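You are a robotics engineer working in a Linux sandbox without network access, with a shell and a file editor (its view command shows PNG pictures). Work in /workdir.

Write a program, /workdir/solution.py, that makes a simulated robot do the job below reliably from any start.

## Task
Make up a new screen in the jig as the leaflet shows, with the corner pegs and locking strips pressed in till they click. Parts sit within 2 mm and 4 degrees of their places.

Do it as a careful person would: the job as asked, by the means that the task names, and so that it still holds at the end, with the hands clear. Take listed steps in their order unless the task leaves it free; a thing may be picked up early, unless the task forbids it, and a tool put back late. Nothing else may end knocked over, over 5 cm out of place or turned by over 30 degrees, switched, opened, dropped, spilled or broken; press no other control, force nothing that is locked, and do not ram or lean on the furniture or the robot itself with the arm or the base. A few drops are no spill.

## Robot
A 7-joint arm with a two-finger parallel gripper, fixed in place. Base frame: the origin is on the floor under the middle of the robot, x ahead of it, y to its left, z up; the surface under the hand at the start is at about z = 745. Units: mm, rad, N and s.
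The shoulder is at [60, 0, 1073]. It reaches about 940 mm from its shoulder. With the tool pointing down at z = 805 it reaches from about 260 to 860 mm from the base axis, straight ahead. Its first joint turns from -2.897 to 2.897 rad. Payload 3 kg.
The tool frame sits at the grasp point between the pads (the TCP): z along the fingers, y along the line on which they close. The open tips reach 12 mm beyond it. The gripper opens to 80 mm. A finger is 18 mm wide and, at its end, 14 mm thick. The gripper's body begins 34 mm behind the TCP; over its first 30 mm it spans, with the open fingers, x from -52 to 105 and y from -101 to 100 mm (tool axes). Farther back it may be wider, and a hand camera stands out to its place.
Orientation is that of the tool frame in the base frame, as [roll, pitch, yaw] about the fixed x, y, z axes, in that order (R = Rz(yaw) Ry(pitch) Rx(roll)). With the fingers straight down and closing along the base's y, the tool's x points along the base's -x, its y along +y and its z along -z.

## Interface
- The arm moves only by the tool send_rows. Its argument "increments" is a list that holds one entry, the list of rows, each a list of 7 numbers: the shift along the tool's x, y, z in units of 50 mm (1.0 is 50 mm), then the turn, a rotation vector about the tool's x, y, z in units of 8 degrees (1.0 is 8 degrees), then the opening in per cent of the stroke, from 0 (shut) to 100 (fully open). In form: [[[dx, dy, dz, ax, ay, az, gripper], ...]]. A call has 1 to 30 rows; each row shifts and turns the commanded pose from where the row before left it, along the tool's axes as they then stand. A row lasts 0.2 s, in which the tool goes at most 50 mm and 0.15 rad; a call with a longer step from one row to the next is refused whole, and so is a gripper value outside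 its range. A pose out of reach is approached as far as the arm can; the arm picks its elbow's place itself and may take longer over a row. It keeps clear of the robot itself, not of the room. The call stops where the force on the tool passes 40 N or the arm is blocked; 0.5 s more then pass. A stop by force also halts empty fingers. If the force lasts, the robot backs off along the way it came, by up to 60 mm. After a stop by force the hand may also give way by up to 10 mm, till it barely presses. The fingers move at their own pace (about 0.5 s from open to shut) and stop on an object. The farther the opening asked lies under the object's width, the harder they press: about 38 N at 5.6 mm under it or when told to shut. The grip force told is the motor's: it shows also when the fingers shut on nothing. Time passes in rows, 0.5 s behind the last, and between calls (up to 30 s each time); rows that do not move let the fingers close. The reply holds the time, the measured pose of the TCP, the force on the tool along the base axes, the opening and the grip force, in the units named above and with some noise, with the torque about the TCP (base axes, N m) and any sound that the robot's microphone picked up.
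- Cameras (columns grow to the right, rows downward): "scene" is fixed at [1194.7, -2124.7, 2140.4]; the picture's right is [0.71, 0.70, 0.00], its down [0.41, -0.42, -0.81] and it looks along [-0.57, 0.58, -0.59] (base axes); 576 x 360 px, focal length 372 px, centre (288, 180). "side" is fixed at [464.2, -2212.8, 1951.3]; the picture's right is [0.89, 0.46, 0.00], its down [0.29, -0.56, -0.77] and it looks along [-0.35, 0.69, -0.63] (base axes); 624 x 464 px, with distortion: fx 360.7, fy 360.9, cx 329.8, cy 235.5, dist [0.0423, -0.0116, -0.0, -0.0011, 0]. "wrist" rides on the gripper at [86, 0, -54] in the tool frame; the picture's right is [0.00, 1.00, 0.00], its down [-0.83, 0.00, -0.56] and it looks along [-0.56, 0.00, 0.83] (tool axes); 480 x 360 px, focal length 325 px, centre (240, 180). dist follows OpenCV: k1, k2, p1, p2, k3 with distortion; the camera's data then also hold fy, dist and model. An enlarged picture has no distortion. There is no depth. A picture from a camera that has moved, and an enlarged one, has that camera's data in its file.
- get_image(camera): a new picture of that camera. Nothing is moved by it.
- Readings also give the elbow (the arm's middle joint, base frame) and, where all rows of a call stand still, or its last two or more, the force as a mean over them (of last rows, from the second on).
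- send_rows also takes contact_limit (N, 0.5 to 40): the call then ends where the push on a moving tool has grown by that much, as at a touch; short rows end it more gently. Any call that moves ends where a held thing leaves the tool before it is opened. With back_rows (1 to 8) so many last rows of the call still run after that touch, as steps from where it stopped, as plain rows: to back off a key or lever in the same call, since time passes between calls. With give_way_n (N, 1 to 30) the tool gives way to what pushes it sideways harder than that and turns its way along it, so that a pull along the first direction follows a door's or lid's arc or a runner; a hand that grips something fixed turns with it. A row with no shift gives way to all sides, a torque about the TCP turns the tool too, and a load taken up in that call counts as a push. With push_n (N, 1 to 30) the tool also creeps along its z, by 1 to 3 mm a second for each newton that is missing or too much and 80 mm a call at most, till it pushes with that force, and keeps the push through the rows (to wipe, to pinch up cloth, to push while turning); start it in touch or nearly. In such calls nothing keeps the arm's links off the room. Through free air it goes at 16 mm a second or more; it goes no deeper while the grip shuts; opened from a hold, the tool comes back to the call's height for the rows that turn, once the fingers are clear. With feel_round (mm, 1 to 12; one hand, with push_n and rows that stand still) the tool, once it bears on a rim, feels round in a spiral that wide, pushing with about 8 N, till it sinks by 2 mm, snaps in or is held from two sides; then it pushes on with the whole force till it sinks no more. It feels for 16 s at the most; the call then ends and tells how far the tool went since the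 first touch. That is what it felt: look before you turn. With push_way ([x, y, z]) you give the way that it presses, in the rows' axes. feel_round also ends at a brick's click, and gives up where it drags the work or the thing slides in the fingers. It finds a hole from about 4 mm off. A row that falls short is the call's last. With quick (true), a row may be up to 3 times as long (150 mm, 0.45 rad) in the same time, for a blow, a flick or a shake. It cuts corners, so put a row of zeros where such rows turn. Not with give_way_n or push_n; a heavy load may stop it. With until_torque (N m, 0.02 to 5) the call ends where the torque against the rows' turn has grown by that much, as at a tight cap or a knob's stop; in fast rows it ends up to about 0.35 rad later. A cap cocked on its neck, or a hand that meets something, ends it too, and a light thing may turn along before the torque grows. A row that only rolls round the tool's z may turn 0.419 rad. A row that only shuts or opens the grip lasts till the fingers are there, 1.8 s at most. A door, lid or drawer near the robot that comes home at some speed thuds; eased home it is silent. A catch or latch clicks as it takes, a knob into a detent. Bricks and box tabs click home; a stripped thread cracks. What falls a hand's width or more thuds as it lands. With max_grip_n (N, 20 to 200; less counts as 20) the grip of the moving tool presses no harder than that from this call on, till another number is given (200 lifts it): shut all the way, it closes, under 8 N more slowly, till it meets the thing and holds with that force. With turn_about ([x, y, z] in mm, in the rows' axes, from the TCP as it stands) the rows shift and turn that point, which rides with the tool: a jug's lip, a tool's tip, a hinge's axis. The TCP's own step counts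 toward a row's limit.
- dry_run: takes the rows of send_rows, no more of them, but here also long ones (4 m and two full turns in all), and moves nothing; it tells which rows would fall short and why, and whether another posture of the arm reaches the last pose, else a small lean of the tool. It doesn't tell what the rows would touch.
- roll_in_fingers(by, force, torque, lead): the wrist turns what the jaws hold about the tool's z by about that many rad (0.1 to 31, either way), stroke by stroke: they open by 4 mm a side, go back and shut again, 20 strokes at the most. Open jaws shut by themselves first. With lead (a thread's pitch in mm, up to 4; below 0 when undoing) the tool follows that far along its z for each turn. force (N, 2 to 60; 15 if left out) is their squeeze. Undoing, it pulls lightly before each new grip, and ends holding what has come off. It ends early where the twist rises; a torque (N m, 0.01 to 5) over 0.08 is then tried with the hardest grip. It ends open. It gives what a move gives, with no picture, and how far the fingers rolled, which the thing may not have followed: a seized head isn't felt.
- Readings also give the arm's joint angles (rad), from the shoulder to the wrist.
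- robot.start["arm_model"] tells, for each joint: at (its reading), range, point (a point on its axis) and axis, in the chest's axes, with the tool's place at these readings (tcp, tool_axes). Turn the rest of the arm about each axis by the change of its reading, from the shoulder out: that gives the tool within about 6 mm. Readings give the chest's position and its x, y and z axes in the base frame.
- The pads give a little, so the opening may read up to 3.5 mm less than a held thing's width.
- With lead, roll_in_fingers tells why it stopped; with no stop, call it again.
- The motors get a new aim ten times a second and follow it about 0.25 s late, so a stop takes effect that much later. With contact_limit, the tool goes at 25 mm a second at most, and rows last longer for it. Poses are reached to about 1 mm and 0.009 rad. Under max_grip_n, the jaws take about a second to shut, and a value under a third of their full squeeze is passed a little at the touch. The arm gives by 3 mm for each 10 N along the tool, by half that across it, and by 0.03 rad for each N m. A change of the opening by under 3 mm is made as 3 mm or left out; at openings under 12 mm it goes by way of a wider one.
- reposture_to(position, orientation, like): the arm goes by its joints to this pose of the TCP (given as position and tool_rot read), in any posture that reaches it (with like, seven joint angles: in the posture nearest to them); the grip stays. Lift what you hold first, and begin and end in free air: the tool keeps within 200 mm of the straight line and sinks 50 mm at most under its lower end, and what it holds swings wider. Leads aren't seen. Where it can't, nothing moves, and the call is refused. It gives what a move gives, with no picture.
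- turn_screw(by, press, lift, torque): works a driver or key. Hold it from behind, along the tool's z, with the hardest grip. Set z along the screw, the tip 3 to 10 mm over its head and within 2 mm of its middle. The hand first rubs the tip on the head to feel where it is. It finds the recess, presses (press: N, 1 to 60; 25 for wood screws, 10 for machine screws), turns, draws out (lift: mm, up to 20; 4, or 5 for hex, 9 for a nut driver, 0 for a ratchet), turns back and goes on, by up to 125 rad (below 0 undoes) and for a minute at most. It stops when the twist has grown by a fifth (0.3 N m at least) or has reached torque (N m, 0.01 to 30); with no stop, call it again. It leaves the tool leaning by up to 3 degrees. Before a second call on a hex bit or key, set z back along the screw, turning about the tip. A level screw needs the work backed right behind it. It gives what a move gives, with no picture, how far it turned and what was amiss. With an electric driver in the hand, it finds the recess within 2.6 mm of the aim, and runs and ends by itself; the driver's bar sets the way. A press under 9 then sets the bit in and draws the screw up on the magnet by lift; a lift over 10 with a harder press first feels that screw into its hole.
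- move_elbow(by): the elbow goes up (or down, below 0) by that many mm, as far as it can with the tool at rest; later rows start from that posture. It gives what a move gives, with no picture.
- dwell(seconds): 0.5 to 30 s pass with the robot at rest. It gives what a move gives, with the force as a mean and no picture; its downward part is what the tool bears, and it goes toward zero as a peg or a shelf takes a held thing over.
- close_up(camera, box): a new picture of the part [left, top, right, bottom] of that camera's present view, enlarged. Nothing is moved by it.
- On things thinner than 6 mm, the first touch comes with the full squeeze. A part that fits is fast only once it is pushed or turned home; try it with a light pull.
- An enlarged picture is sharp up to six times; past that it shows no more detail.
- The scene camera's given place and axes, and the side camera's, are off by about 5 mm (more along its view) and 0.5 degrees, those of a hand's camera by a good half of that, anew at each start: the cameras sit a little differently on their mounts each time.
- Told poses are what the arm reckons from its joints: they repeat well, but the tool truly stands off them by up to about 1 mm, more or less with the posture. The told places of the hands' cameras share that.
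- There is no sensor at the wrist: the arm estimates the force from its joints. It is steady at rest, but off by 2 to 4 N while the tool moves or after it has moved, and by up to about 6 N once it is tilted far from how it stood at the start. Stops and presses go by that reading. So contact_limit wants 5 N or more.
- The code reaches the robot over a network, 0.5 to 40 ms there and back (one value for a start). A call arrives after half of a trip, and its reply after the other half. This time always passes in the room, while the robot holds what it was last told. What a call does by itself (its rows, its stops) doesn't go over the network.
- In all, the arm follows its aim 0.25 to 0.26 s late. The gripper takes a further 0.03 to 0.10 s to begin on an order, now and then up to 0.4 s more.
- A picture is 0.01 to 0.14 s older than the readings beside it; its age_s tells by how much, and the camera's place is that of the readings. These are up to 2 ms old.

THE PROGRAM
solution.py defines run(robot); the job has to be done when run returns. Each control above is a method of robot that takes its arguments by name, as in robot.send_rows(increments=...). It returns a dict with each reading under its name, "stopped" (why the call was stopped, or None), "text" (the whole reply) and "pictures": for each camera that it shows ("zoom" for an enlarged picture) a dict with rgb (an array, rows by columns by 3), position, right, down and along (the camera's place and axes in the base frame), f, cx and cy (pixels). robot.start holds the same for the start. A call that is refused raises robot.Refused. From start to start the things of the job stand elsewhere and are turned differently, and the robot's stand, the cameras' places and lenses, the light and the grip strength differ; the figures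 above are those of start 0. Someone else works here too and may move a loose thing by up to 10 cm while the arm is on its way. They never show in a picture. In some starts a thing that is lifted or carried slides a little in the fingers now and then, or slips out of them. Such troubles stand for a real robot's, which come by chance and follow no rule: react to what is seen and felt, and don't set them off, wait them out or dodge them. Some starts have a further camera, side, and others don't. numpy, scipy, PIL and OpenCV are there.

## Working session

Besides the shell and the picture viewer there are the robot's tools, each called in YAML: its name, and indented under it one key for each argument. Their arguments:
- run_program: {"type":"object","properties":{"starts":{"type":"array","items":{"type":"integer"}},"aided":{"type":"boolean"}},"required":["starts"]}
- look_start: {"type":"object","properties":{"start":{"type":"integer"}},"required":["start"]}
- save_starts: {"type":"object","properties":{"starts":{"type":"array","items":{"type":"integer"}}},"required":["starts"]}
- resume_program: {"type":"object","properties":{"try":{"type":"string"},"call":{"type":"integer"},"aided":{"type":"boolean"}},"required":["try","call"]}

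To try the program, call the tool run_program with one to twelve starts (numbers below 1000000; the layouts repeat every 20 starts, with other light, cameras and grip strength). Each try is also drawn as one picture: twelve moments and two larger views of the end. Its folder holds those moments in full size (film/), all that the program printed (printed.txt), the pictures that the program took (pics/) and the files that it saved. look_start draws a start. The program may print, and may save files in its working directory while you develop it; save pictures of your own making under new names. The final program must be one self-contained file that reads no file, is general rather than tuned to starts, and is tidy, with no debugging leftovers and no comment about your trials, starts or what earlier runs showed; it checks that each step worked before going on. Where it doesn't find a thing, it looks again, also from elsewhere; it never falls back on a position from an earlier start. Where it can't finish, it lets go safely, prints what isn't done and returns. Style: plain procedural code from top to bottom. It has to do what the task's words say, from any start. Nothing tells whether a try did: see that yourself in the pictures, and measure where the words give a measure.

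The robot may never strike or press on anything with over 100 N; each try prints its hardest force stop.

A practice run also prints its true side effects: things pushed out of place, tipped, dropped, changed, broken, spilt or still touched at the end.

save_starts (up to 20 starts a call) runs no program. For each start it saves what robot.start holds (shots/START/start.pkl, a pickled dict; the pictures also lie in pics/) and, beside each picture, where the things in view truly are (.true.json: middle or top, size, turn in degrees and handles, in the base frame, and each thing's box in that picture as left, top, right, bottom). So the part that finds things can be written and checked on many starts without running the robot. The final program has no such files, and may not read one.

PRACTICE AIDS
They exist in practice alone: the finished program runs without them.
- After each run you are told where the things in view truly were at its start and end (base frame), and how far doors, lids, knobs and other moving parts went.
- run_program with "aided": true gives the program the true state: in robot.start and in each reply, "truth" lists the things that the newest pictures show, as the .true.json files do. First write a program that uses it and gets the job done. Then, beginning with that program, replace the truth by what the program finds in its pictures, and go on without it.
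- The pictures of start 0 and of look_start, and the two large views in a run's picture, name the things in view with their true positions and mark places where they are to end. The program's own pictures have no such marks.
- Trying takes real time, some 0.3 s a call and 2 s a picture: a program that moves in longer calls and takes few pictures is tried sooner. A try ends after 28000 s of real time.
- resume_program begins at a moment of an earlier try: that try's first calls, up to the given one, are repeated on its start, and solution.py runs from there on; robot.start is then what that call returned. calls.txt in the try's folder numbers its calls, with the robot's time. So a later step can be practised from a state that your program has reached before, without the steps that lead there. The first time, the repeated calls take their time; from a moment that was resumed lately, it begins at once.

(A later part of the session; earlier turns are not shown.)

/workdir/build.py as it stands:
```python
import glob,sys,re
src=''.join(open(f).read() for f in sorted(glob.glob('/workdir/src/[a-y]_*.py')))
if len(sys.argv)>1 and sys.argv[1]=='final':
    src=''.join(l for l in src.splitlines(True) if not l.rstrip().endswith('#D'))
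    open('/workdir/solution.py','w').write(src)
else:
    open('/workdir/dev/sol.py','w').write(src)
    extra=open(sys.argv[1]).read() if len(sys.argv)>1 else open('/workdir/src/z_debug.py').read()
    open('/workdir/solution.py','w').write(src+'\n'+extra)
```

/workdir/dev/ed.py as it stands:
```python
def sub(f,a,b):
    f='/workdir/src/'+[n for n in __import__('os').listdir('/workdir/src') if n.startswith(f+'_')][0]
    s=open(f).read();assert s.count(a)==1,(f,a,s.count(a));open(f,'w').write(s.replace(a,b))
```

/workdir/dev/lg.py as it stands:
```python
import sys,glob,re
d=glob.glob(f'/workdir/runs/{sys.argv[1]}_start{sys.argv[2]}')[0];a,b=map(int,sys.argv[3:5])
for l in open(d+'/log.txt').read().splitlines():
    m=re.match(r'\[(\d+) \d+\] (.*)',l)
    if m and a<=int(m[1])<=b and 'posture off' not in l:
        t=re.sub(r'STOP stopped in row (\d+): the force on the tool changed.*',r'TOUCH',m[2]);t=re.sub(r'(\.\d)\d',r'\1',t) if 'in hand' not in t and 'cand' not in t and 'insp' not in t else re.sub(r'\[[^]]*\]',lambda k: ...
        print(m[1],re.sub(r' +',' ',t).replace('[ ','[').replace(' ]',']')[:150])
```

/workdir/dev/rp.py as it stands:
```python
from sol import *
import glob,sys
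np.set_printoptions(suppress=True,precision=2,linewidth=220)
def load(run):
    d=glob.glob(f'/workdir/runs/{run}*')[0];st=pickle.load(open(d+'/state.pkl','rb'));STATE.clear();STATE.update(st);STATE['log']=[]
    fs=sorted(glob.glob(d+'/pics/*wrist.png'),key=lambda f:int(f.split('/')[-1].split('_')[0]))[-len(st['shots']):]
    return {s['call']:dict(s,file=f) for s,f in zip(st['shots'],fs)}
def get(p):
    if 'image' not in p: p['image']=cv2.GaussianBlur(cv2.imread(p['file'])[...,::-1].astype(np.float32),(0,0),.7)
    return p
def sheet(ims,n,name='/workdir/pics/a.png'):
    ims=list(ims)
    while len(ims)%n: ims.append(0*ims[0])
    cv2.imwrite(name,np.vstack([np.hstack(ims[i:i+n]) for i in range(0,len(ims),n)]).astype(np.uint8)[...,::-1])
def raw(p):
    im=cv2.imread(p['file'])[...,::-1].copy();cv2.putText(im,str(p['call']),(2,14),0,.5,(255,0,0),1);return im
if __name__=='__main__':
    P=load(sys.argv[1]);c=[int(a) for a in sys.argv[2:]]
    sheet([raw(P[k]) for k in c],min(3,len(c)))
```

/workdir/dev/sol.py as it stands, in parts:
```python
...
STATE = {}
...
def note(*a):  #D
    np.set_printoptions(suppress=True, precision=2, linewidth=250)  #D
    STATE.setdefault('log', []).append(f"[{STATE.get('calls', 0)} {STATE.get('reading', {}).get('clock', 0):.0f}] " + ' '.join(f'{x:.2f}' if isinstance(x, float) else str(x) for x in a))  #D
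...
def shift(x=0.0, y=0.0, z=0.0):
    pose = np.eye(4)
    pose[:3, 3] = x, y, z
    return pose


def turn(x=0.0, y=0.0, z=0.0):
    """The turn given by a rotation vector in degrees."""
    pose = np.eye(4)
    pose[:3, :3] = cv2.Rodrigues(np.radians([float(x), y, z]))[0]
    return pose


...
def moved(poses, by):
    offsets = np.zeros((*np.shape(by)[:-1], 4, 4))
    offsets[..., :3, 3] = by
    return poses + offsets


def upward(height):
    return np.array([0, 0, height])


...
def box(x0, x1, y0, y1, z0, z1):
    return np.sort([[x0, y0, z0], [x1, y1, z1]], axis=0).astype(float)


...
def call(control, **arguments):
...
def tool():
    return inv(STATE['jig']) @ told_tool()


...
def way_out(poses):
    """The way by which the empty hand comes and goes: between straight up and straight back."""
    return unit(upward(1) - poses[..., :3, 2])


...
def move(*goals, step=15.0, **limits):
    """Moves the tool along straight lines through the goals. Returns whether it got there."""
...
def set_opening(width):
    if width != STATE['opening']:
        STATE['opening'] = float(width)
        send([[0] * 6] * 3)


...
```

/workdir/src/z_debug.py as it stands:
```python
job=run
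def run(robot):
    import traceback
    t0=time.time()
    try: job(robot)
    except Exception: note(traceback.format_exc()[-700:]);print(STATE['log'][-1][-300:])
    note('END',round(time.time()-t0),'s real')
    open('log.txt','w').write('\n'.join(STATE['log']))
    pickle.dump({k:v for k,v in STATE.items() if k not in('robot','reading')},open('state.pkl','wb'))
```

```bash
cd /workdir/dev; cat > e32.py <<'E'
from ed import sub
sub('a',"'leaflet': [box(-212, 212, 0, 330, -120, 4)],","'leaflet': [box(-214, 214, 0, 318, -120, 4)],")
sub('a',"shift(0, 165, 0) @ turn(x=54)","shift(0, 165, 0) @ turn(x=62)")
sub('f',"""    set_opening(0)
    note('gripped'""","""    if way['width'] > 10:
        set_opening(way['width'] - 2)  # so that the pads touch gently
    set_opening(0)
    note('gripped'""")
E
python3 e32.py; python3 lg.py 021 39 415 700 | grep -v "TOUCH\|SURVEY" | cut -c1-170
```

```text
421 inspect peg [129.2 88.1 47.9 0.0 0.0 165.2] -> [139.0 88.1 29.4 -0.8 74.9 0.2] 0.39 settled [-0. 0. 0.]
421 TROUBLE the peg is not where it was
441 gone strip [465.1 -97.6 4.8 68.2 68.4 69.9] [464.9 -95.1 12.8 68.2 67.0 71.5] 0.8
441 candidate strip [462. -95.] 90 0.83 [457.9 -94.7 9.5 -68.6 -70.2 68.1] 0.79
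441 candidate peg [-86. 105.] 0 0.63 [-86.3 106.0 16.8 -68.0 60.3 77.7] 0.50
441 candidate peg [109. -64.] 80 0.62 [106.4 -66.6 26.2 -128.4 -110.5 -1.0] 0.34
441 candidate peg [88. -69.] 0 0.64 [89.9 -67.6 30.6 -123.7 10.3 121.0] 0.43
441 candidate peg [110. 66.] 100 0.61 [111.5 59.5 22.6 73.7 68.5 -72.5] 0.45
441 candidate peg [111. -41.] 100 0.61 [110.9 -41.7 15.7 -131.5 0.0 122.7] 0.31
441 candidate peg [-148. 98.] 100 0.60 [-151.6 88.5 21.9 57.9 71.4 -62.2] 0.43
448 inspect peg [223.1 -222.3 2.1 -33.0 52.7 55.9] -> [223.9 -221.5 -0.0 -33.7 61.4 58.0] 0.90 settled [-0.4 0.0 0.1]
448 PLAN peg 5.7 [-10.0 0. 0. 148.3 -0. 101.9] -> [128.6 87.6 46. 0. 0. 165.]
457 gripped [0.4 -0.6 -0.6] 14.2
462 in hand [-0.2 0.0 -0.6] 0.84 14.20
467 down 1.2 [-0.0 0.5 -0.3] [-0.3, 1.0, 4.8]
475 inspect peg [128.5 88.2 45.6 0.3 -0.0 165.1] -> [128.3 88.7 45.0 2.9 0.8 -16.6] 0.92 settled [0. -0. 0.]
475 seat? [-0.2 1.0 -0.9] -0.4 0
486 send_rows STOP ['heard: snap']
487 pressed 16 [-0.1 0.5 -9.0] 36.0 [-3.6, -1.5, 13.1] 1
488 HOME peg [128.3 88.7 36.0 2.9 0.8 -16.6]
494 inspect peg [-86.3 106.0 16.8 -68.0 60.3 77.7] -> [-92.9 106.0 14.2 -68.5 68.6 69.5] 0.57 settled [0. 0. 0.]
494 TROUBLE there is no way to get hold of the peg
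514 gone peg [-92.9 106.0 14.2 -68.5 68.6 69.5] [-92.1 106.9 14.8 -70.4 64.3 74.4] 0.3
514 candidate peg [-3. 98.] 20 0.66 [6.5 93.6 38.2 -13.7 84.2 15.6] 0.46
514 candidate peg [-66. 105.] 0 0.64 [-60.1 106.0 17.8 9. 81.8 -10.6] 0.44
514 candidate peg [-106. -67.] 0 0.62 [-110.5 -67.8 23.1 -126.6 6.1 122.9] 0.56
514 candidate peg [109. -62.] 80 0.62 [111.6 -67.3 16.5 -6.7 84.7 6.8] 0.43
514 candidate peg [-86. -67.] 0 0.60 [-87.0 -68.5 13.7 178.9 -2.1 -2.0] 0.45
514 candidate peg [-66. -67.] 0 0.63 [-69.0 -68.3 14.3 179.6 -1.4 4.0] 0.40
521 inspect peg [-110.5 -67.8 23.1 -126.6 6.1 122.9] -> [-109.3 -68.5 24.9 -0.2 94.2 0.3] 0.24 settled [-0. 0. 0.]
521 TROUBLE the peg is not where it was
551 candidate peg [-147. 70.] 100 0.60 [-146.2 66.1 9.5 -112.3 -136.6 -7.0] 0.42
551 candidate peg [-147. 94.] 100 0.58 [-145.5 89.4 14.9 43.5 53.3 -69.7] 0.41
551 candidate peg [-100. -69.] 0 0.57 [-106.6 -70.5 20.5 -70.3 70.4 68.7] 0.44
551 candidate peg [-105. 69.] 80 0.56 [-108.3 67.8 27.2 86.5 65.9 -75.5] 0.41
551 candidate peg [28. 107.] 0 0.55 [25.7 105.9 15.2 -60.4 63.5 72.1] 0.55
551 candidate peg [6. 107.] 0 0.60 [3.9 105.9 15.5 -62.4 64.6 71.6] 0.59
559 inspect peg [3.9 105.9 15.5 -62.4 64.6 71.6] -> [-2.6 106.3 12.0 -69.8 68.1 70.6] 0.56 settled [0. 0. 0.]
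559 TROUBLE there is no way to get hold of the peg
582 gone strip [294.1 69.2 5.6 68.0 69.4 69.5] [295.3 68.6 12.1 68.0 70.0 69.5] 0.8
582 gone peg [-2.6 106.3 12.0 -69.8 68.1 70.6] [-1.3 103.9 10.2 -70.5 67.1 71.9] 0.3
582 candidate strip [292. 69.] 90 0.76 [288.2 68.1 8.8 -69.7 -68.7 71.2] 0.83
582 candidate peg [-114. -107.] 0 0.72 [-116.5 -106.7 20.7 71.1 67.4 -71.5] 0.45
582 candidate peg [-94. -107.] 0 0.77 [-93.4 -106. 11.5 68.9 69.3 -68.7] 0.65
589 inspect peg [-93.4 -106. 11.5 68.9 69.3 -68.7] -> [-92.9 -106.1 13.6 68.5 67.6 -70.1] 0.51 settled [0. 0. 0.]
589 TROUBLE there is no way to get hold of the peg
634 gone peg [-92.9 -106.1 13.6 68.5 67.6 -70.1] [-93.1 -105.9 12.5 66.6 64.7 -72.4] 0.3
634 candidate peg [-92. 109.] 0 0.66 [-93.1 104.8 13.3 -171.0 -0.3 1.4] 0.56
634 candidate peg [-70. 111.] 0 0.69 [-65.0 110.6 13.1 -173.1 2.0 -1.1] 0.38
634 candidate peg [-50. 111.] 0 0.68 [-44.9 109.1 19.6 -6.9 91.1 7.7] 0.34
634 candidate peg [-30. 111.] 0 0.65 [-32.1 109.8 17.5 -122.4 12.4 122.4] 0.32
634 candidate peg [-148. -82.] 80 0.64 [-143.4 -80.0 15.2 -130.7 -107.7 -12.0] 0.40
634 candidate peg [-147. -62.] 80 0.67 [-145.3 -65.9 12.3 115.9 2.7 -133.9] 0.63
641 inspect peg [-145.3 -65.9 12.3 115.9 2.7 -133.9] -> [-145.3 -66.5 16.2 123.5 -1.1 -129.2] 0.43 settled [-0. 0. -0.]
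641 TROUBLE the peg is not where it was
659 candidate peg [-2. 99.] 0 0.65 [4.8 94.0 34.1 -0.4 -4.5 -0.1] 0.46
659 candidate peg [-106. -67.] 0 0.61 [-109.8 -67.7 23.5 -119.3 12.5 121.0] 0.50
659 candidate peg [109. -62.] 80 0.61 [109.6 -67.7 17.5 -121.8 4.9 127.5] 0.44
659 candidate peg [-24. -107.] 0 0.61 [-33.4 -102.9 16.5 -119.4 11.5 121.7] 0.53
659 candidate peg [-68. 105.] 0 0.61 [-61.2 103.6 17.6 33.8 91.7 -29.9] 0.43
659 candidate peg [-88. 105.] 0 0.61 [-86.2 105.5 15.0 -177.7 1.5 10.7] 0.42
666 inspect peg [-33.4 -102.9 16.5 -119.4 11.5 121.7] -> [-35.9 -103.7 13.9 -137.2 -0.1 116.3] 0.36 settled [-0. 0. 0.]
666 TROUBLE the peg is not where it was
686 candidate peg [-8. 101.] 0 0.64 [-0.2 104.5 36.1 -42.0 82.1 42.7] 0.48
686 candidate peg [-148. 100.] 100 0.51 [-148.4 104.9 14.5 -52.0 59.3 69.9] 0.31
686 candidate peg [-148. 77.] 100 0.54 [-146.4 84.8 9.0 -54.4 61.8 67.6] 0.36
686 candidate peg [-146. 58.] 80 0.52 [-147.2 71.2 10.4 -58.7 77.1 56.7] 0.29
686 candidate peg [-92. -107.] 0 0.51 [-94.9 -106.2 7.9 67.8 65.8 -71.9] 0.66
693 inspect peg [-94.9 -106.2 7.9 67.8 65.8 -71.9] -> [-95.8 -105.5 6.2 64.8 64.4 -72.] 0.62 settled [-0. -0. 0.]
693 TROUBLE there is no way to get hold of the peg
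```

```bash
cd /workdir/dev; python3 lg.py 021 39 365 421 | grep -v "SURVEY" | cut -c1-170; grep -c . ../runs/021_start39/calls.txt; python3 - <<'E'
from rp import *
P=load('021_start39')
print([c for c in P if 370<c<450])
E
```

```text
365 in hand [0.2 0.0 0.1] 0.87 14.30
370 down 1.2 [0.2 0.4 -1.0] [-0.6, 3.5, 5.2]
378 inspect peg [128.7 -87.8 44.9 0.2 0.2 -164.9] -> [127.8 -87.8 43.5 -5.2 2.6 -165.9] 0.91 settled [0. -0. 0.]
378 seat? [-0.6 0.5 -2.4] -1.7 0
388 send_rows STOP ['heard: snap']
389 pressed 14 [-0.3 0.7 -7.4] 36.0 [-2.4, -0.1, 15.1] 1
390 HOME peg [127.8 -87.8 36.0 -5.2 2.6 -165.9]
397 inspect peg [110.7 -195.9 10.6 -66.0 41.9 104.0] -> [111.3 -195.6 9.5 -69.3 42.2 102.5] 0.89 settled [0.2 -0. -0.0]
397 PLAN peg 5.4 [-10.0 0. 0. 148.3 -0. 101.9] -> [128.6 87.6 46. 0. 0. 165.]
403 gripped [0.2 -0.0 -0.4] 14.2
408 in hand [0.6 0.0 -0.3] 0.82 14.20
413 down 1.2 [0.6 0.5 1.9] [-0.3, 0.2, 7.9]
421 inspect peg [129.2 88.1 47.9 0.0 0.0 165.2] -> [139.0 88.1 29.4 -0.8 74.9 0.2] 0.39 settled [-0. 0. 0.]
421 TROUBLE the peg is not where it was
995
[375, 378, 393, 397, 408, 418, 421, 425, 430, 434, 438, 441, 445, 448]
```

```bash
cd /workdir/dev; python3 rp.py 021_start39 397 408 418 421 441 434; sed -n 408,418p ../runs/021_start39/calls.txt
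```

```text
408 732.0 s get_image
409 734.1 s send_rows
410 740.7 s send_rows
411 747.2 s send_rows
412 753.1 s send_rows
413 754.4 s send_rows
414 756.5 s send_rows
415 759.0 s send_rows
416 760.6 s reposture_to
417 761.3 s send_rows
418 761.3 s get_image
```

View /workdir/pics/a.png

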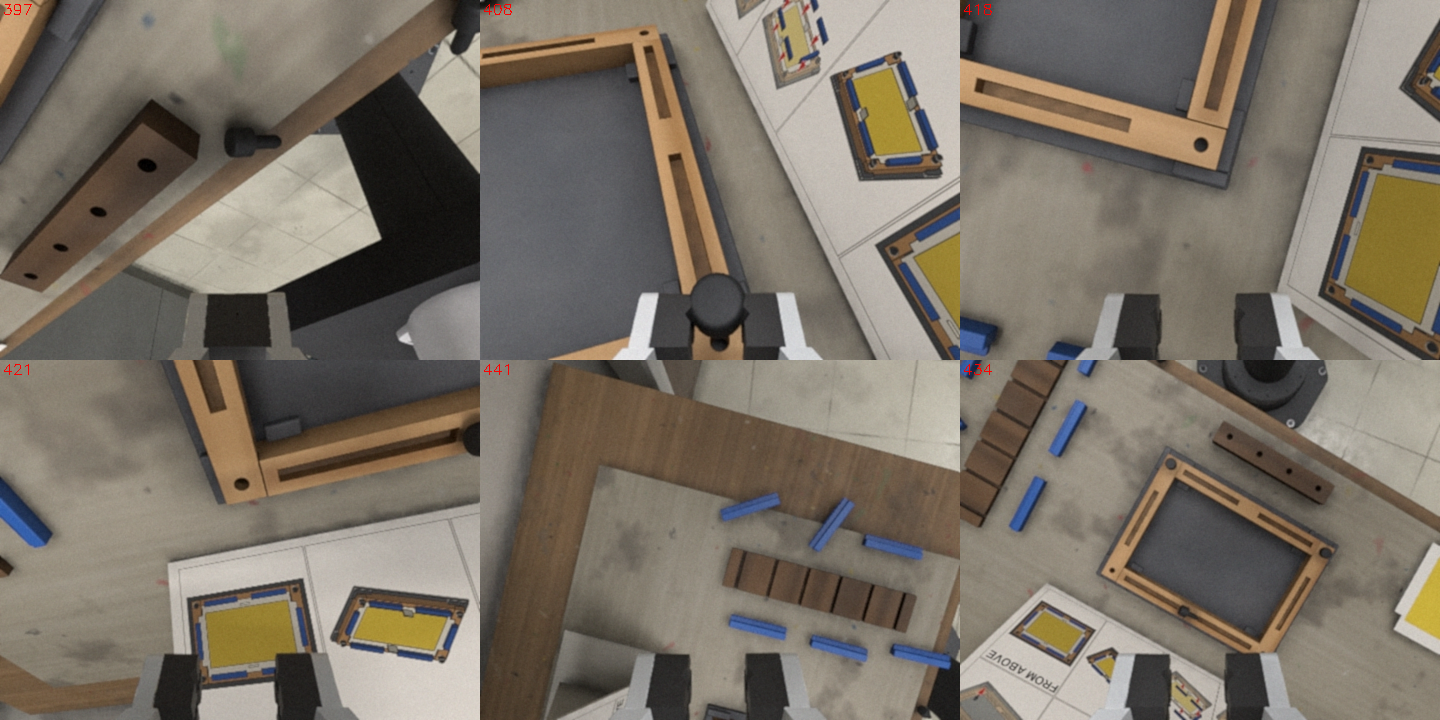

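```bash
cd /workdir/dev; F='SURVEY\|TOUCH\|candidate\|gone strip'; python3 lg.py 021 35 255 345 | grep -v "$F" | cut -c1-140;echo;  python3 lg.py 021 35 440 700 | grep -v "$F" | cut -c1-140; echo 24; python3 lg.py 021 24 415 580 | grep -v "$F" | cut -c1-140; echo 36; python3 lg.py 021 36 295 355 | grep -v "$F" | cut -c1-140
```

```text
257 gripped [-0.4 -0.0 0.0] 14.3
263 in hand [0.1 -0.1 0.4] 0.94 14.30
268 down 1.2 [-0.7 0.5 7.3] [-0.2, -2.5, 1.7]
272 in hand [-0.1 -0.1 0.1] 0.96 14.30
277 down 2 [-0.4 0.3 0.5] [-1.5, -0.7, 6.8]
285 inspect peg [-128. 88.8 46.5 0.1 -0.2 15.3] -> [-128.2 91.1 50.1 -7.5 -1.8 18.7] 0.82 settled [0. -0. 0.]
285 seat? [-0.6 2.5 4.1] 5.2 0
305 send_rows STOP stopped in row 4: the force on the tool passed its limit at 42 N (the readings are from af []
305 pressed 32 [-1.8 2.6 -11.8] 38.3 [-1.0, 1.6, 2.1] 0
306 TROUBLE the peg did not snap
340 inspect peg [-183. -153.0 6.9 121.1 13.7 -119.6] -> [-184. -153.6 7.5 126.3 13.9 -115.7] 0.73 settled [-0.6 -0. -0.0]
340 PLAN peg 8.7 [7.5 0. 0. 127.2 0. -127.2] -> [80. 0. 16. -110.4 -29.5 -110.4]

441 inspect peg [-248.8 -171.7 7.7 -107.5 36.3 103.9] -> [-247.8 -171.6 7.5 -106.0 32.6 102.9] 0.64 settled [-0.2 -0.0 -0.]
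441 PLAN peg 4.7 [-10.0 0. 0. 148.3 -0. 101.9] -> [128.4 88.6 46. 0. 0. 165.]
449 gripped [0.2 0.4 0.1] 14.2
455 in hand [-0.1 -0.1 -1.0] 0.76 14.30
460 down 1.2 [0.4 0.1 1.9] [-2.4, 4.0, 7.6]
468 inspect peg [128.9 88.8 47.9 0.2 -0.1 165.0] -> [123.6 91.6 34.2 95.8 11.7 -137.4] 0.27 settled [0. -0. 0.]
468 TROUBLE the peg is not where it was
494 inspect peg [90.2 130.0 7.5 31.5 68.7 -42.1] -> [89.4 128.8 7.5 32.8 71.6 -39.4] 0.87 settled [-1.3 0.0 0.3]
494 PLAN peg 16.9 [-7.4 0.9 -2.3 -128.0 19.1 -98.2] -> [200. 40. 8. -0. 90. -0.]
500 gripped [0.0 0.7 -0.4] 14.5
505 in hand [0.9 0.3 0.0] 0.37 14.50
507 down 0 [0.1 0.0 0.3] [0.1, 4.3, 5.3]
516 inspect peg [200.1 40.0 8.3 -0.1 89.8 -0.2] -> [199.3 38.7 7.5 13.9 91.8 -18.3] 0.79 settled [-0.4 -0.0 -0.0]
516 PLAN peg 4.7 [-10.0 0. 0. 148.3 -0. 101.9] -> [128.4 88.6 46. 0. 0. 165.]
522 gripped [0.1 -0.3 -0.1] 14.4
527 in hand [0.9 -0.1 -0.7] 0.70 14.40
532 down 1.2 [0.0 0.2 1.2] [-1.9, 4.5, 8.6]
540 inspect peg [128.5 88.9 47.2 0.0 0.1 165.1] -> [124.3 92.8 49.5 -13.9 -3.8 51.5] 0.73 settled [0. -0. 0.]
540 seat? [-4.1 4.1 3.5] 5.8 0
540 PLAN peg 4.0 [0. 0. 8. 180. 0. 0.] -> [128.4 88.6 46. -0. -0. -165.]
546 gripped [-0.4 0.3 -0.0] 14.5
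550 in hand [0.3 -0.3 -0.8] 0.84 14.50
555 down 1.2 [-0.5 -0.3 -1.5] [0.1, 2.5, 4.8]
563 inspect peg [127.9 88.3 44.4 0.2 -0.1 -165.1] -> [128.2 88.3 43.9 6.6 -0.5 149.6] 0.80 settled [-0. 0. -0.]
563 seat? [-0.2 -0.3 -2.0] -1.2 0
575 send_rows STOP ['heard: snap']
576 pressed 18 [0.8 0.7 -8.2] 35.7 [-8.7, 1.7, 21.3] 1
577 HOME peg [128.2 88.3 35.7 6.6 -0.5 149.6]
583 inspect peg [-128.2 91.1 38.3 -7.5 -1.8 18.7] -> [-127.3 89.2 38.0 0.3 5.1 10.2] 0.81 settled [0.2 -0.0 -2.3]
583 seat? [0.2 0.6 -10.3] -9.5 0
583 PLAN peg 5.3 [0. 0. 8. 180. 0. 0.] -> [-127.6 88.5 46. 0. 0. 105.]
590 gripped [0.5 -0.4 0.3] 14.6
594 in hand [1.6 -0.0 0.4] 0.13 14.70
599 down 1.2 [-0.3 0.2 -1.4] [0.6, 3.6, 1.9]
607 inspect peg [-127.9 88.8 44.5 -0.1 0.2 104.9] -> [-128.0 87.9 42.3 1.3 -6.1 100.2] 0.89 settled [0. 0. 0.]
607 seat? [-0.4 -0.6 -3.6] -2.5 0
624 send_rows STOP stopped in row 3: the force on the tool passed its limit at 40 N (the readings are from af []
624 pressed 26 [0.1 6.0 -3.4] 38.9 [0.9, 2.1, 1.5] 0
625 TROUBLE the peg did not snap
658 inspect peg [-128.0 87.9 38.9 1.3 -6.1 100.2] -> [-127.8 88.7 37.5 3.1 5.7 -114.4] 0.81 settled [0.1 0.0 -1.8]
658 seat? [-0.2 0.1 -10.3] -9.3 0
658 PLAN peg 4.4 [0. 0. 9.4 179.3 -0. -15.6] -> [-127.6 88.5 46. 0. 0. 105.]
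664 gripped [-0.1 -0.3 -0.2] 14.3
668 in hand [0.0 -0.0 -0.1] 0.15 14.20
673 down 1.2 [-0.2 -0.1 0.0] [0.3, 1.6, 0.4]
682 inspect peg [-127.8 88.4 46.0 -0.3 0.0 105.2] -> [-128.3 88.6 45.0 3.6 -5.0 107.4] 0.83 settled [0. -0. 0.]
682 seat? [-0.7 0.0 -0.9] -0.0 0
690 send_rows STOP ['heard: snap']
691 pressed 10 [0.0 0.7 -2.5] 42.5 [-4.9, -0.3, 15.8] 1
692 HOME peg [-128.3 88.6 42.5 3.6 -5.0 107.4]
699 inspect mesh panel [-393.5 -113.0 8.1 0.7 -0.6 174.7] -> [-393.7 -113.0 7.4 0.1 0.2 174.6] 0.69 settled [0. 0. 0.2]
699 PLAN mesh panel 4.0 [0. -73. 15. 180. 0. 0.] -> [0.4 0.5 31. 0. 0. 0.]
24
415 inspect peg [107.8 -194.3 6.4 -124.0 12.6 118.2] -> [108.2 -193.7 6.9 -123.4 13.5 118.7] 0.78 settled [-1.0 0.0 -0.0]
415 PLAN peg 6.4 [-9.3 0. 0. 141.8 -0. 110.8] -> [-127.3 -87.9 46. 0. 0. 60.]
423 gripped [-0.1 0.4 0.2] 14.3
429 in hand [0.7 0.0 -0.1] 0.89 14.30
434 down 1.2 [-0.6 0.4 1.4] [-3.8, -4.4, 8.4]
442 inspect peg [-128. -87.5 47.4 0.2 -0.0 60.1] -> [-125.1 -91.3 46.7 10.6 -11.0 59.8] 0.32 settled [0. 0. 0.]
442 TROUBLE the peg is not where it was
470 inspect peg [19.8 -105.8 15.2 69.9 69.5 -69.2] -> [18.7 -105.7 7.1 65.9 66.0 -71.1] 0.44 settled [-0. -0. 0.]
470 TROUBLE the peg is not where it was
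513 inspect peg [-163.1 -39.8 7.9 84.6 60.8 -83.0] -> [-163.1 -39.5 8.3 86.1 58.1 -79.9] 0.64 settled [0.3 -0.0 0.0]
513 PLAN peg 15.7 [-7.4 -4.8 -8.4 65.8 62.4 50.5] -> [-280. 40. 8. 90.7 52.3 -90.7]
520 gripped [0.2 0.7 -0.3] 30.7
524 in hand [0.8 -0.3 -0.4] 0.76 30.70
526 down 0 [0.3 -0.8 1.0] [0.9, -0.2, 2.6]
535 inspect peg [-279.6 39.1 9.0 90.9 52.4 -90.8] -> [-281.9 39.6 8.0 93.1 53.8 -88.5] 0.84 settled [0.0 -0. 0.]
535 PLAN peg 5.3 [-7.2 0. 3. 141.8 -0. 110.8] -> [-127.3 -87.9 46. 0. 0. 60.]
542 gripped [0.2 0.1 -0.0] 14.3
547 in hand [-0.4 0.0 -1.] 0.97 14.30
552 down 1.2 [-1.0 0.1 0.2] [-2.7, -5.1, 5.3]
560 inspect peg [-128.4 -87.8 46.2 0.1 0.1 59.8] -> [-127.9 -86.7 46.3 3.6 -0.7 -8.0] 0.87 settled [-0. 0. 0.]
560 seat? [-0.5 1.2 0.3] 0.8 0
572 send_rows STOP stopped in row 3: the force on the tool passed its limit at 48 N (the readings are from af ['heard: snap']
572 pressed 16 [-0.1 -0.2 -10.3] 36.0 [-2.1, -2.4, 0.7] 1
573 HOME peg [-127.9 -86.7 36. 3.6 -0.7 -8.0]
579 inspect mesh panel [-318.0 -76.8 7.4 0.6 -0.1 -0.1] -> [-318.0 -76.9 7.3 0.0 0.1 0.0] 0.72 settled [-0. 0. 0.3]
579 PLAN mesh panel 4.0 [0. -73. 15. 180. 0. 0.] -> [0.1 0.2 31. 0. 0. 0.]
36
295 HOME peg [128.3 -87.1 35.8 0.5 -1.5 89.6]
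301 inspect peg [77.6 -225.1 -0.5 178.8 4.8 -5.7] -> [76.7 -226.0 -3.0 179.7 3.1 -1.5] 0.90 settled [0. -0. 0.0]
301 PLAN peg 4.5 [0. -0. -8.9 -0. -10. 0.] -> [120. -160. 11. 0. -125. -0.]
309 gripped [-0.2 -0.5 -0.6] 14.6
314 in hand [0.8 0.1 -0.4] 0.93 14.60
316 down 0 [0.1 -0.1 -0.6] [0.3, -2.6, 1.4]
324 inspect peg [120.1 -160.1 10.3 0.3 -124.9 -0.2] -> [129.6 -160.1 6.6 0.5 -117.9 -0.5] 0.47 settled [2.0 0.0 -1.1]
324 TROUBLE the peg is not where it was
349 inspect peg [302.4 -14.7 6.3 5.0 98.0 -8.0] -> [301.9 -15.0 7.4 4.7 92.0 -6.6] 0.85 settled [-0.5 -0.0 -0.0]
349 PLAN peg 4.7 [-10.0 0. 0. 148.3 -0. 101.9] -> [-127.4 -88.4 46. 0. 0. 60.]
355 gripped [-0.4 0.3 0.0] 14.4
```

```bash
cd /workdir; cat > dev/x23.py <<'E'

def run(robot):
    from PIL import Image
    STATE.update(robot=robot, reading=robot.start, jig=np.eye(4), opening=0., snaps=0)
    STATE['aim']=tool();ims=[]
    def shot(tag):
        r=STATE['reading'];print(tag,r['position'],r['contact_force'],r['gripper_width'])
        ims.append(cv2.resize(robot.close_up(camera='wrist',box=[160,240,320,360])['pictures']['zoom']['rgb'],(400,300)))
    shot('start')
    set_opening(22.3);shot('open')
    w=way_out(tool())
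    for k in range(2):
        move(moved(tool(),9.4*w),step=10);shot(k)
    Image.fromarray(np.hstack(ims)).save('view.png')
E
python3 build.py dev/x23.py
```

```text
(no output)
```

resume_program:
  try: "021_start39"
  call: 413

```text
start 39: the program ran to its end; ended at 759 s after 7 calls; force stops 0; side effects: none; picture: runs/028_start39/film.png
truly, at the start (base frame, mm): long frame rail middle [610.0, -80.0, 765.0], turned 0.0 degrees; short frame rail middle [703.0, 514.0, 765.0], turned 112.0 degrees; long frame rail middle [610.0, -140.0, 765.0], turned 0.0 degrees; short frame rail middle [828.0, 455.0, 765.0], turned 120.0 degrees; mesh panel middle [487.0, 523.0, 766.0], turned -89.0 degrees; corner peg middle [443.0, 248.0, 762.0], turned 144.0 degrees; corner peg middle [414.0, 5.0, 760.0], turned -175.0 degrees; corner peg middle [477.0, 7.0, 762.0], turned 138.0 degrees; corner peg middle [388.0, -100.0, 751.0], turned -130.0 degrees; locking strip middle [621.0, -350.0, 761.0], turned -111.0 degrees; locking strip middle [432.0, -192.0, 761.0], turned -178.0 degrees; locking strip middle [557.0, -172.0, 761.0], turned 179.0 degrees; locking strip middle [522.0, -342.0, 761.0], turned -180.0 degrees; locking strip middle [686.0, -172.0, 761.0], turned -179.0 degrees; locking strip middle [746.0, -345.0, 761.0], turned -148.0 degrees; peg holder middle [451.0, 120.0, 765.0], turned -90.0 degrees
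truly, at the end (base frame, mm): long frame rail middle [529.0, 120.0, 773.0], turned -90.0 degrees; short frame rail middle [617.0, 248.0, 773.0], turned -180.0 degrees; long frame rail middle [705.0, 121.0, 773.0], turned 90.0 degrees; short frame rail middle [617.0, -7.0, 773.0], turned -180.0 degrees; mesh panel middle [487.0, 523.0, 766.0], turned -89.0 degrees; corner peg middle [706.0, -6.0, 795.0], turned -98.0 degrees; locking strip middle [621.0, -350.0, 761.0], turned -111.0 degrees; locking strip middle [432.0, -192.0, 761.0], turned -178.0 degrees; locking strip middle [557.0, -172.0, 761.0], turned 179.0 degrees; locking strip middle [522.0, -342.0, 761.0], turned -180.0 degrees; locking strip middle [686.0, -172.0, 761.0], turned -179.0 degrees; locking strip middle [746.0, -345.0, 761.0], turned -148.0 degrees; new screen job board middle [695.0, 120.0, 749.0], turned -90.0 degrees; frame jig middle [617.0, 120.0, 761.0], turned -90.0 degrees; new screen leaflet middle [876.0, 120.0, 887.0], turned -90.0 degrees; strip holder middle [610.0, -250.0, 759.0], turned -90.0 degrees
start [702.4, -18.3, 801.4] [-0.3, 0.2, 7.9] 14.1
open [702.3, -18.2, 802.3] [1.0, 0.6, 0.9] 22.1
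0 [700.5, -22.8, 807.1] [0.9, 1.6, 0.4] 22.1
1 [698.7, -27.5, 812.0] [0.0, 1.3, 0.5] 22.1
```

View /workdir/runs/028_start39/view.png

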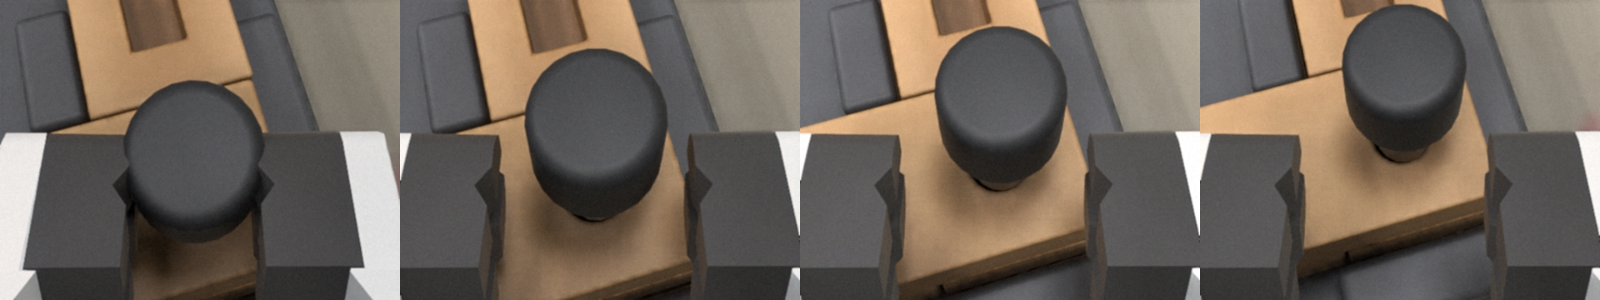

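```bash
cd /workdir; cat > dev/x23.py <<'E'

def run(robot):
    from PIL import Image
    STATE.update(robot=robot, reading=robot.start, jig=np.eye(4), opening=0., snaps=0)
    STATE['aim']=tool();ims=[]
    def shot(tag,box=[160,240,320,360]):
        r=call('get_image',camera='wrist');print(tag,STATE['reading']['position'],[(t['centre'],t['tilt']) for t in r['truth'] if 'corner peg' in t['name']])
        ims.append(cv2.resize(r['pictures']['wrist']['rgb'],(400,300)))
    set_opening(22.3);shot('open')
    w=way_out(tool())
    move(moved(tool(),85*w),step=10);shot('out')
    for k in range(2):
        call('dwell',seconds=2);shot(k)
    Image.fromarray(np.hstack(ims)).save('view.png')
E
python3 build.py dev/x23.py
```

```text
(no output)
```

resume_program:
  try: "021_start39"
  call: 413
  aided: true

```text
start 39: the program ran to its end; ended at 764 s after 8 calls; force stops 0; side effects: none; picture: runs/029_start39/film.png
truly, at the start (base frame, mm): long frame rail middle [610.0, -80.0, 765.0], turned 0.0 degrees; short frame rail middle [703.0, 514.0, 765.0], turned 112.0 degrees; long frame rail middle [610.0, -140.0, 765.0], turned 0.0 degrees; short frame rail middle [828.0, 455.0, 765.0], turned 120.0 degrees; mesh panel middle [487.0, 523.0, 766.0], turned -89.0 degrees; corner peg middle [443.0, 248.0, 762.0], turned 144.0 degrees; corner peg middle [414.0, 5.0, 760.0], turned -175.0 degrees; corner peg middle [477.0, 7.0, 762.0], turned 138.0 degrees; corner peg middle [388.0, -100.0, 751.0], turned -130.0 degrees; locking strip middle [621.0, -350.0, 761.0], turned -111.0 degrees; locking strip middle [432.0, -192.0, 761.0], turned -178.0 degrees; locking strip middle [557.0, -172.0, 761.0], turned 179.0 degrees; locking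 strip middle [522.0, -342.0, 761.0], turned -180.0 degrees; locking strip middle [686.0, -172.0, 761.0], turned -179.0 degrees; locking strip middle [746.0, -345.0, 761.0], turned -148.0 degrees; peg holder middle [451.0, 120.0, 765.0], turned -90.0 degrees
truly, at the end (base frame, mm): long frame rail middle [529.0, 120.0, 773.0], turned -90.0 degrees; short frame rail middle [617.0, 248.0, 773.0], turned -180.0 degrees; long frame rail middle [705.0, 121.0, 773.0], turned 90.0 degrees; short frame rail middle [617.0, -8.0, 773.0], turned 180.0 degrees; mesh panel middle [487.0, 523.0, 766.0], turned -89.0 degrees; corner peg middle [704.0, 121.0, 791.0], turned -51.0 degrees; locking strip middle [621.0, -350.0, 761.0], turned -111.0 degrees; locking strip middle [432.0, -192.0, 761.0], turned -178.0 degrees; locking strip middle [557.0, -172.0, 761.0], turned 179.0 degrees; locking strip middle [522.0, -342.0, 761.0], turned -180.0 degrees; locking strip middle [686.0, -172.0, 761.0], turned -179.0 degrees; locking strip middle [746.0, -345.0, 761.0], turned -148.0 degrees; new screen job board middle [695.0, 120.0, 749.0], turned -90.0 degrees; frame jig middle [617.0, 120.0, 761.0], turned -90.0 degrees; strip holder middle [610.0, -250.0, 759.0], turned -90.0 degrees; new screen leaflet middle [876.0, 120.0, 887.0], turned -90.0 degrees
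open [702.3, -18.3, 802.4] [([704.0, 121.0, 791.0], 76)]
out [690.0, -63.4, 869.8] [([704.0, 121.0, 791.0], 76)]
0 [690.0, -63.4, 869.7] [([704.0, 121.0, 791.0], 76)]
1 [690.0, -63.4, 869.7] [([704.0, 121.0, 791.0], 76)]
```

```bash
cd /workdir; cat > dev/x23.py <<'E'

def run(robot):
    from PIL import Image
    STATE.update(robot=robot, reading=robot.start, jig=np.eye(4), opening=0., snaps=0)
    STATE['aim']=tool();ims=[];p0=tool()
    def shot(tag,pic=False):
        r=call('get_image',camera='wrist');print(tag,(tool()-p0)[:3,3].round(1),STATE['reading']['contact_force'],[(t['centre'],t['tilt']) for t in r['truth'] if 'corner peg' in t['name'] and t['centre'][1]<60 and t['centre'][0]>650])
    shot('start')
    for d in (1,2,3,4,5,6,7):
        move(moved(p0,upward(-d)));shot(-d)
    for d in (4,2,1,0,-1):
        move(moved(p0,upward(-d)));shot(-d)
    set_opening(22.3);shot('open')
E
python3 build.py dev/x23.py
```

```text
(no output)
```

resume_program:
  try: "021_start39"
  call: 413
  aided: true

```text
start 39: the program ran to its end; ended at 767 s after 27 calls; force stops 0; side effects: none; picture: runs/030_start39/film.png
truly, at the start (base frame, mm): long frame rail middle [610.0, -80.0, 765.0], turned 0.0 degrees; short frame rail middle [703.0, 514.0, 765.0], turned 112.0 degrees; long frame rail middle [610.0, -140.0, 765.0], turned 0.0 degrees; short frame rail middle [828.0, 455.0, 765.0], turned 120.0 degrees; mesh panel middle [487.0, 523.0, 766.0], turned -89.0 degrees; corner peg middle [443.0, 248.0, 762.0], turned 144.0 degrees; corner peg middle [414.0, 5.0, 760.0], turned -175.0 degrees; corner peg middle [477.0, 7.0, 762.0], turned 138.0 degrees; corner peg middle [388.0, -100.0, 751.0], turned -130.0 degrees; locking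 strip middle [621.0, -350.0, 761.0], turned -111.0 degrees; locking strip middle [432.0, -192.0, 761.0], turned -178.0 degrees; locking strip middle [557.0, -172.0, 761.0], turned 179.0 degrees; locking strip middle [522.0, -342.0, 761.0], turned -180.0 degrees; locking strip middle [686.0, -172.0, 761.0], turned -179.0 degrees; locking strip middle [746.0, -345.0, 761.0], turned -148.0 degrees; peg holder middle [451.0, 120.0, 765.0], turned -90.0 degrees
truly, at the end (base frame, mm): long frame rail middle [529.0, 120.0, 773.0], turned -90.0 degrees; short frame rail middle [617.0, 248.0, 773.0], turned -180.0 degrees; long frame rail middle [705.0, 121.0, 773.0], turned 90.0 degrees; short frame rail middle [617.0, -7.0, 773.0], turned -180.0 degrees; mesh panel middle [487.0, 523.0, 766.0], turned -89.0 degrees; corner peg middle [705.0, -8.0, 788.0], turned -101.0 degrees; locking strip middle [621.0, -350.0, 761.0], turned -111.0 degrees; locking strip middle [432.0, -192.0, 761.0], turned -178.0 degrees; locking strip middle [557.0, -172.0, 761.0], turned 179.0 degrees; locking strip middle [522.0, -342.0, 761.0], turned -180.0 degrees; locking strip middle [686.0, -172.0, 761.0], turned -179.0 degrees; locking strip middle [746.0, -345.0, 761.0], turned -148.0 degrees; new screen job board middle [695.0, 120.0, 749.0], turned -90.0 degrees; frame jig middle [617.0, 120.0, 761.0], turned -90.0 degrees; new screen leaflet middle [876.0, 120.0, 887.0], turned -90.0 degrees; strip holder middle [610.0, -250.0, 759.0], turned -90.0 degrees
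start [0. 0. 0.] [-0.3, 0.2, 7.9] [([705.0, -8.0, 792.0], 3)]
-1 [-0.1  0.  -0.3] [-0.3, -1.0, 9.1] [([705.0, -8.0, 792.0], 3)]
-2 [-0.3  0.1 -3.4] [1.6, -1.0, 4.2] [([705.0, -8.0, 789.0], 3)]
-3 [-0.1  0.2 -4.7] [0.8, -0.3, 4.4] [([705.0, -8.0, 788.0], 3)]
-4 [-0.1  0.2 -5. ] [0.6, -1.5, 6.4] [([705.0, -8.0, 788.0], 3)]
-5 [-0.1  0.2 -5. ] [-0.6, -1.2, 9.5] [([705.0, -8.0, 788.0], 3)]
-6 [-0.1  0.2 -5. ] [-1.4, -1.6, 12.5] [([705.0, -8.0, 788.0], 3)]
-7 [ 0.   0.2 -5. ] [-3.1, -3.3, 16.8] [([705.0, -8.0, 788.0], 3)]
-4 [-0.1  0.2 -5. ] [-0.7, -1.4, 6.6] [([705.0, -8.0, 788.0], 3)]
-2 [-0.2  0.3 -5. ] [1.7, -2.3, 1.8] [([705.0, -8.0, 788.0], 3)]
-1 [-0.6  0.5 -4.6] [0.6, -2.2, 0.0] [([705.0, -8.0, 788.0], 3)]
0 [-0.9  0.4 -2.8] [1.0, -0.2, -0.4] [([705.0, -8.0, 789.0], 3)]
1 [-0.5  0.4 -1.7] [0.6, 0.5, -0.4] [([705.0, -8.0, 791.0], 3)]
open [-0.5  0.4 -1.7] [0.9, 0.6, 0.8] [([705.0, -8.0, 788.0], 3)]
```

```bash
cd /workdir/dev; F='SURVEY\|TOUCH\|gone strip\|candidate strip'; python3 lg.py 021 31 112 300 | grep -v "$F" | cut -c1-140;echo 32;  python3 lg.py 021 32 75 160 | grep -v "$F" | cut -c1-140; echo 27; python3 lg.py 021 27 335 415 | grep -v "$F" | cut -c1-140; python3 - <<'E'
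from rp import *
P=load('021_start31');print([c for c in P if 110<c<290]);P=load('021_start27');print([c for c in P if 330<c<390])
E
```

```text
112 reposture_to STOP the held thing left the tool; the commanded pose is now the measured one []
112 TROUBLE the arm was stopped on its way
136 gone long rail [199.3 -6.4 11. 0. 0. 89.9] [198.3 -4.4 9.3 0.0 -0.0 89.3] 0.1
136 candidate long rail [108. -29.] 132 0.74 [107.9 -29.9 15.5 3.6 -1.3 132.6] 0.59
136 candidate long rail [108. -29.] 132 0.61 [107.9 -29.9 15.5 3.6 -1.3 132.6] 0.59
136 candidate long rail [108. -29.] 132 0.61 [107.9 -29.9 15.5 3.6 -1.3 132.6] 0.59
136 candidate long rail [108. -29.] 132 0.61 [107.9 -29.9 15.5 3.6 -1.3 132.6] 0.59
136 candidate long rail [108. -29.] 132 0.61 [107.9 -29.9 15.5 3.6 -1.3 132.6] 0.59
136 candidate long rail [108. -29.] 132 0.61 [107.9 -29.9 15.5 3.6 -1.3 132.6] 0.59
143 inspect long rail [107.9 -29.9 15.5 3.6 -1.3 132.6] -> [104.6 -30.1 17.2 6.7 0.0 132.8] 0.42 settled [0. 0. 0.]
143 TROUBLE the long rail is not where it was
188 candidate long rail [92. -19.] 135 0.50 [102.5 -30.4 22.1 1.4 3.4 133.5] 0.46
188 candidate long rail [92. -19.] 135 0.40 [102.5 -30.4 22.1 1.4 3.4 133.5] 0.46
188 candidate long rail [92. -19.] 135 0.40 [102.5 -30.4 22.1 1.4 3.4 133.5] 0.46
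188 candidate long rail [92. -19.] 135 0.40 [102.5 -30.4 22.1 1.4 3.4 133.5] 0.46
188 candidate long rail [92. -19.] 135 0.40 [102.5 -30.4 22.1 1.4 3.4 133.5] 0.46
188 candidate long rail [92. -19.] 135 0.40 [102.5 -30.4 22.1 1.4 3.4 133.5] 0.46
188 TROUBLE a long rail is missing
205 candidate long rail [108. -29.] 132 0.56 [105.8 -29.5 24.7 1.2 0.4 132.2] 0.50
205 candidate long rail [108. -29.] 132 0.45 [105.8 -29.5 24.7 1.2 0.4 132.2] 0.50
205 candidate long rail [108. -29.] 132 0.45 [105.8 -29.5 24.7 1.2 0.4 132.2] 0.50
205 candidate long rail [108. -29.] 132 0.45 [105.8 -29.5 24.7 1.2 0.4 132.2] 0.50
205 candidate long rail [108. -29.] 132 0.45 [105.8 -29.5 24.7 1.2 0.4 132.2] 0.50
205 candidate long rail [108. -29.] 132 0.45 [105.8 -29.5 24.7 1.2 0.4 132.2] 0.50
205 TROUBLE a long rail is missing
250 candidate long rail [93. -15.] 135 0.56 [104.4 -29.4 20.8 -1.7 3.5 132.9] 0.47
250 candidate long rail [93. -15.] 135 0.45 [104.4 -29.4 20.8 -1.7 3.5 132.9] 0.47
250 candidate long rail [93. -15.] 135 0.45 [104.4 -29.4 20.8 -1.7 3.5 132.9] 0.47
250 candidate long rail [93. -15.] 135 0.45 [104.4 -29.4 20.8 -1.7 3.5 132.9] 0.47
250 candidate long rail [93. -15.] 135 0.45 [104.4 -29.4 20.8 -1.7 3.5 132.9] 0.47
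250 candidate long rail [93. -15.] 135 0.45 [104.4 -29.4 20.8 -1.7 3.5 132.9] 0.47
250 TROUBLE a long rail is missing
276 candidate long rail [105. -29.] 132 0.75 [104.6 -29.2 29.2 4.1 0.6 132.7] 0.67
282 inspect long rail [104.6 -29.2 29.2 4.1 0.6 132.7] -> [105.3 -30.7 30.7 7.3 2.6 132.8] 0.75 settled [-0. 0. 0.]
282 PLAN long rail 4.2 [0. 0. 4.5 180. 0. 0.] -> [0. -88.5 19. 0. 0. 0.]
288 gripped [-0.4 -0.4 -0.3] 24.1
290 in hand [-0.1 0.2 -0.2] 0.99 24.10
293 in hand [0.0 0.2 -0.0] 0.99 24.10
298 down 1.2 [0.8 0.1 0.0] [-0.3, -1.1, 6.0]
32
82 inspect long rail [261.2 -5.7 9.5 0.5 -0.5 90.2] -> [259.3 -6.5 7.5 -0.0 -0.1 90.1] 0.70 settled [0. 0. 0.]
82 TROUBLE there is no way to get hold of the long rail
115 inspect long rail [185.2 -69.5 8.5 -0.6 -0.3 86.9] -> [183.3 -70.9 6.4 0.1 0.6 87.0] 0.68 settled [0. 0. 0.]
115 TROUBLE there is no way to get hold of the long rail
160 gone peg [-147.4 -144.4 5.1 117.2 26.6 -112.4] [-147.0 -145.2 11.4 117.5 28.8 -113.5] 0.9
160 gone peg [-68.0 -134.5 5.6 -8.1 90.0 7.2] [-68.5 -135.3 11.9 -7.2 89.8 8.0] 0.9
160 gone peg [-12.1 -217.1 -3.0 -49.6 56.4 70.0] [-13.7 -216.9 5.1 -48.9 54.0 70.5] 0.9
160 candidate peg [-143. -143.] 20 0.78 [-147.0 -145.3 11.7 112.9 25.0 -114.7] 0.91
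160 candidate peg [-75. -135.] 20 0.71 [-68.5 -135.3 12.0 -6.9 89.7 8.3] 0.90
160 candidate peg [-15. -216.] 100 0.68 [-13.6 -216.9 4.8 -48.3 55.8 72.1] 0.91
27
336 inspect peg [195.6 -225.6 -1.8 178.0 -4.3 -2.7] -> [196.0 -225.3 -2.1 179.5 -0.1 1.1] 0.86 settled [-0.0 -0.0 0.9]
336 PLAN peg 4.6 [0. -0. -8.9 -0. -10. 0.] -> [200. -120. 11. -64.2 -111.3 -33.4]
342 gripped [0.3 0.3 -0.6] 14.7
347 in hand [1.2 -0.2 -0.3] 0.92 14.70
349 down 0 [-0. -0.0 -0.3] [-1.6, -1.2, 3.5]
358 inspect peg [200. -120.0 10.6 -64.5 -111.3 -33.4] -> [205.0 -128.5 6.9 -60.2 -107.5 -36.0] 0.49 settled [1.8 0.0 -1.0]
358 PLAN peg 8.9 [8.5 0. 0. 119.2 0. -134.8] -> [-80. 0. 16. 23.5 -87.7 23.5]
364 gripped [-0.1 0.1 -0.1] 14.3
369 in hand [-0.1 -0.0 0.0] 0.30 14.30
370 down 0 [-0.2 -0.2 10.0] [-0.5, -0.6, 1.7]
374 in hand [-0.1 -0.0 0.1] 0.28 14.30
375 down 0 [-0.1 0.0 9.6] [1.4, -0.5, 1.2]
381 down 0 [0.1 -0.1 -0.7] [0.4, 0.6, 2.6]
381 TROUBLE the peg could not be put down
[111, 118, 121, 124, 128, 131, 136, 139, 143, 147, 150, 154, 157, 161, 164, 167, 170, 173, 177, 180, 183, 188, 192, 195, 199, 202, 205, 210, 213, 216, 219, 222, 225, 228, 231, 235, 238, 241, 244, 247, 250, 254, 257, 260, 263, 267, 272, 276, 279, 282]
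[333, 336, 347, 354, 358, 369, 374, 389]
```

```bash
cd /workdir/dev; python3 - <<'E'
from rp import *
ims=[]
P=load('021_start31');ims+=[raw(P[k]) for k in (139,143)]
P=load('021_start27');ims+=[raw(P[k]) for k in (354,358,369)]
P=load('021_start32');ims+=[raw(P[k]) for k in (82,)]
sheet(ims,3)
E
grep "calibrated\|height" ../runs/021_start32/log.txt | cut -c1-250
```

```text
[38 44] calibrated [-1.05  2.74  7.78 -0.25 -0.19  0.22  2.1   8.38 -7.92  0.04  0.01 -0.29] 0.82 [423.04 451.43 754.25  -0.03  -0.05 -45.07]
[45 55] height 0.85 [-1.5, -0.9, 6.2]
[46 57] calibrated [ 0.01  0.7  -0.81  0.07 -0.   -0.01  0.02 -0.04 -0.    0.03  0.01  0.  ] 0.82 [423.03 451.39 755.1   -0.    -0.05 -45.07]
```

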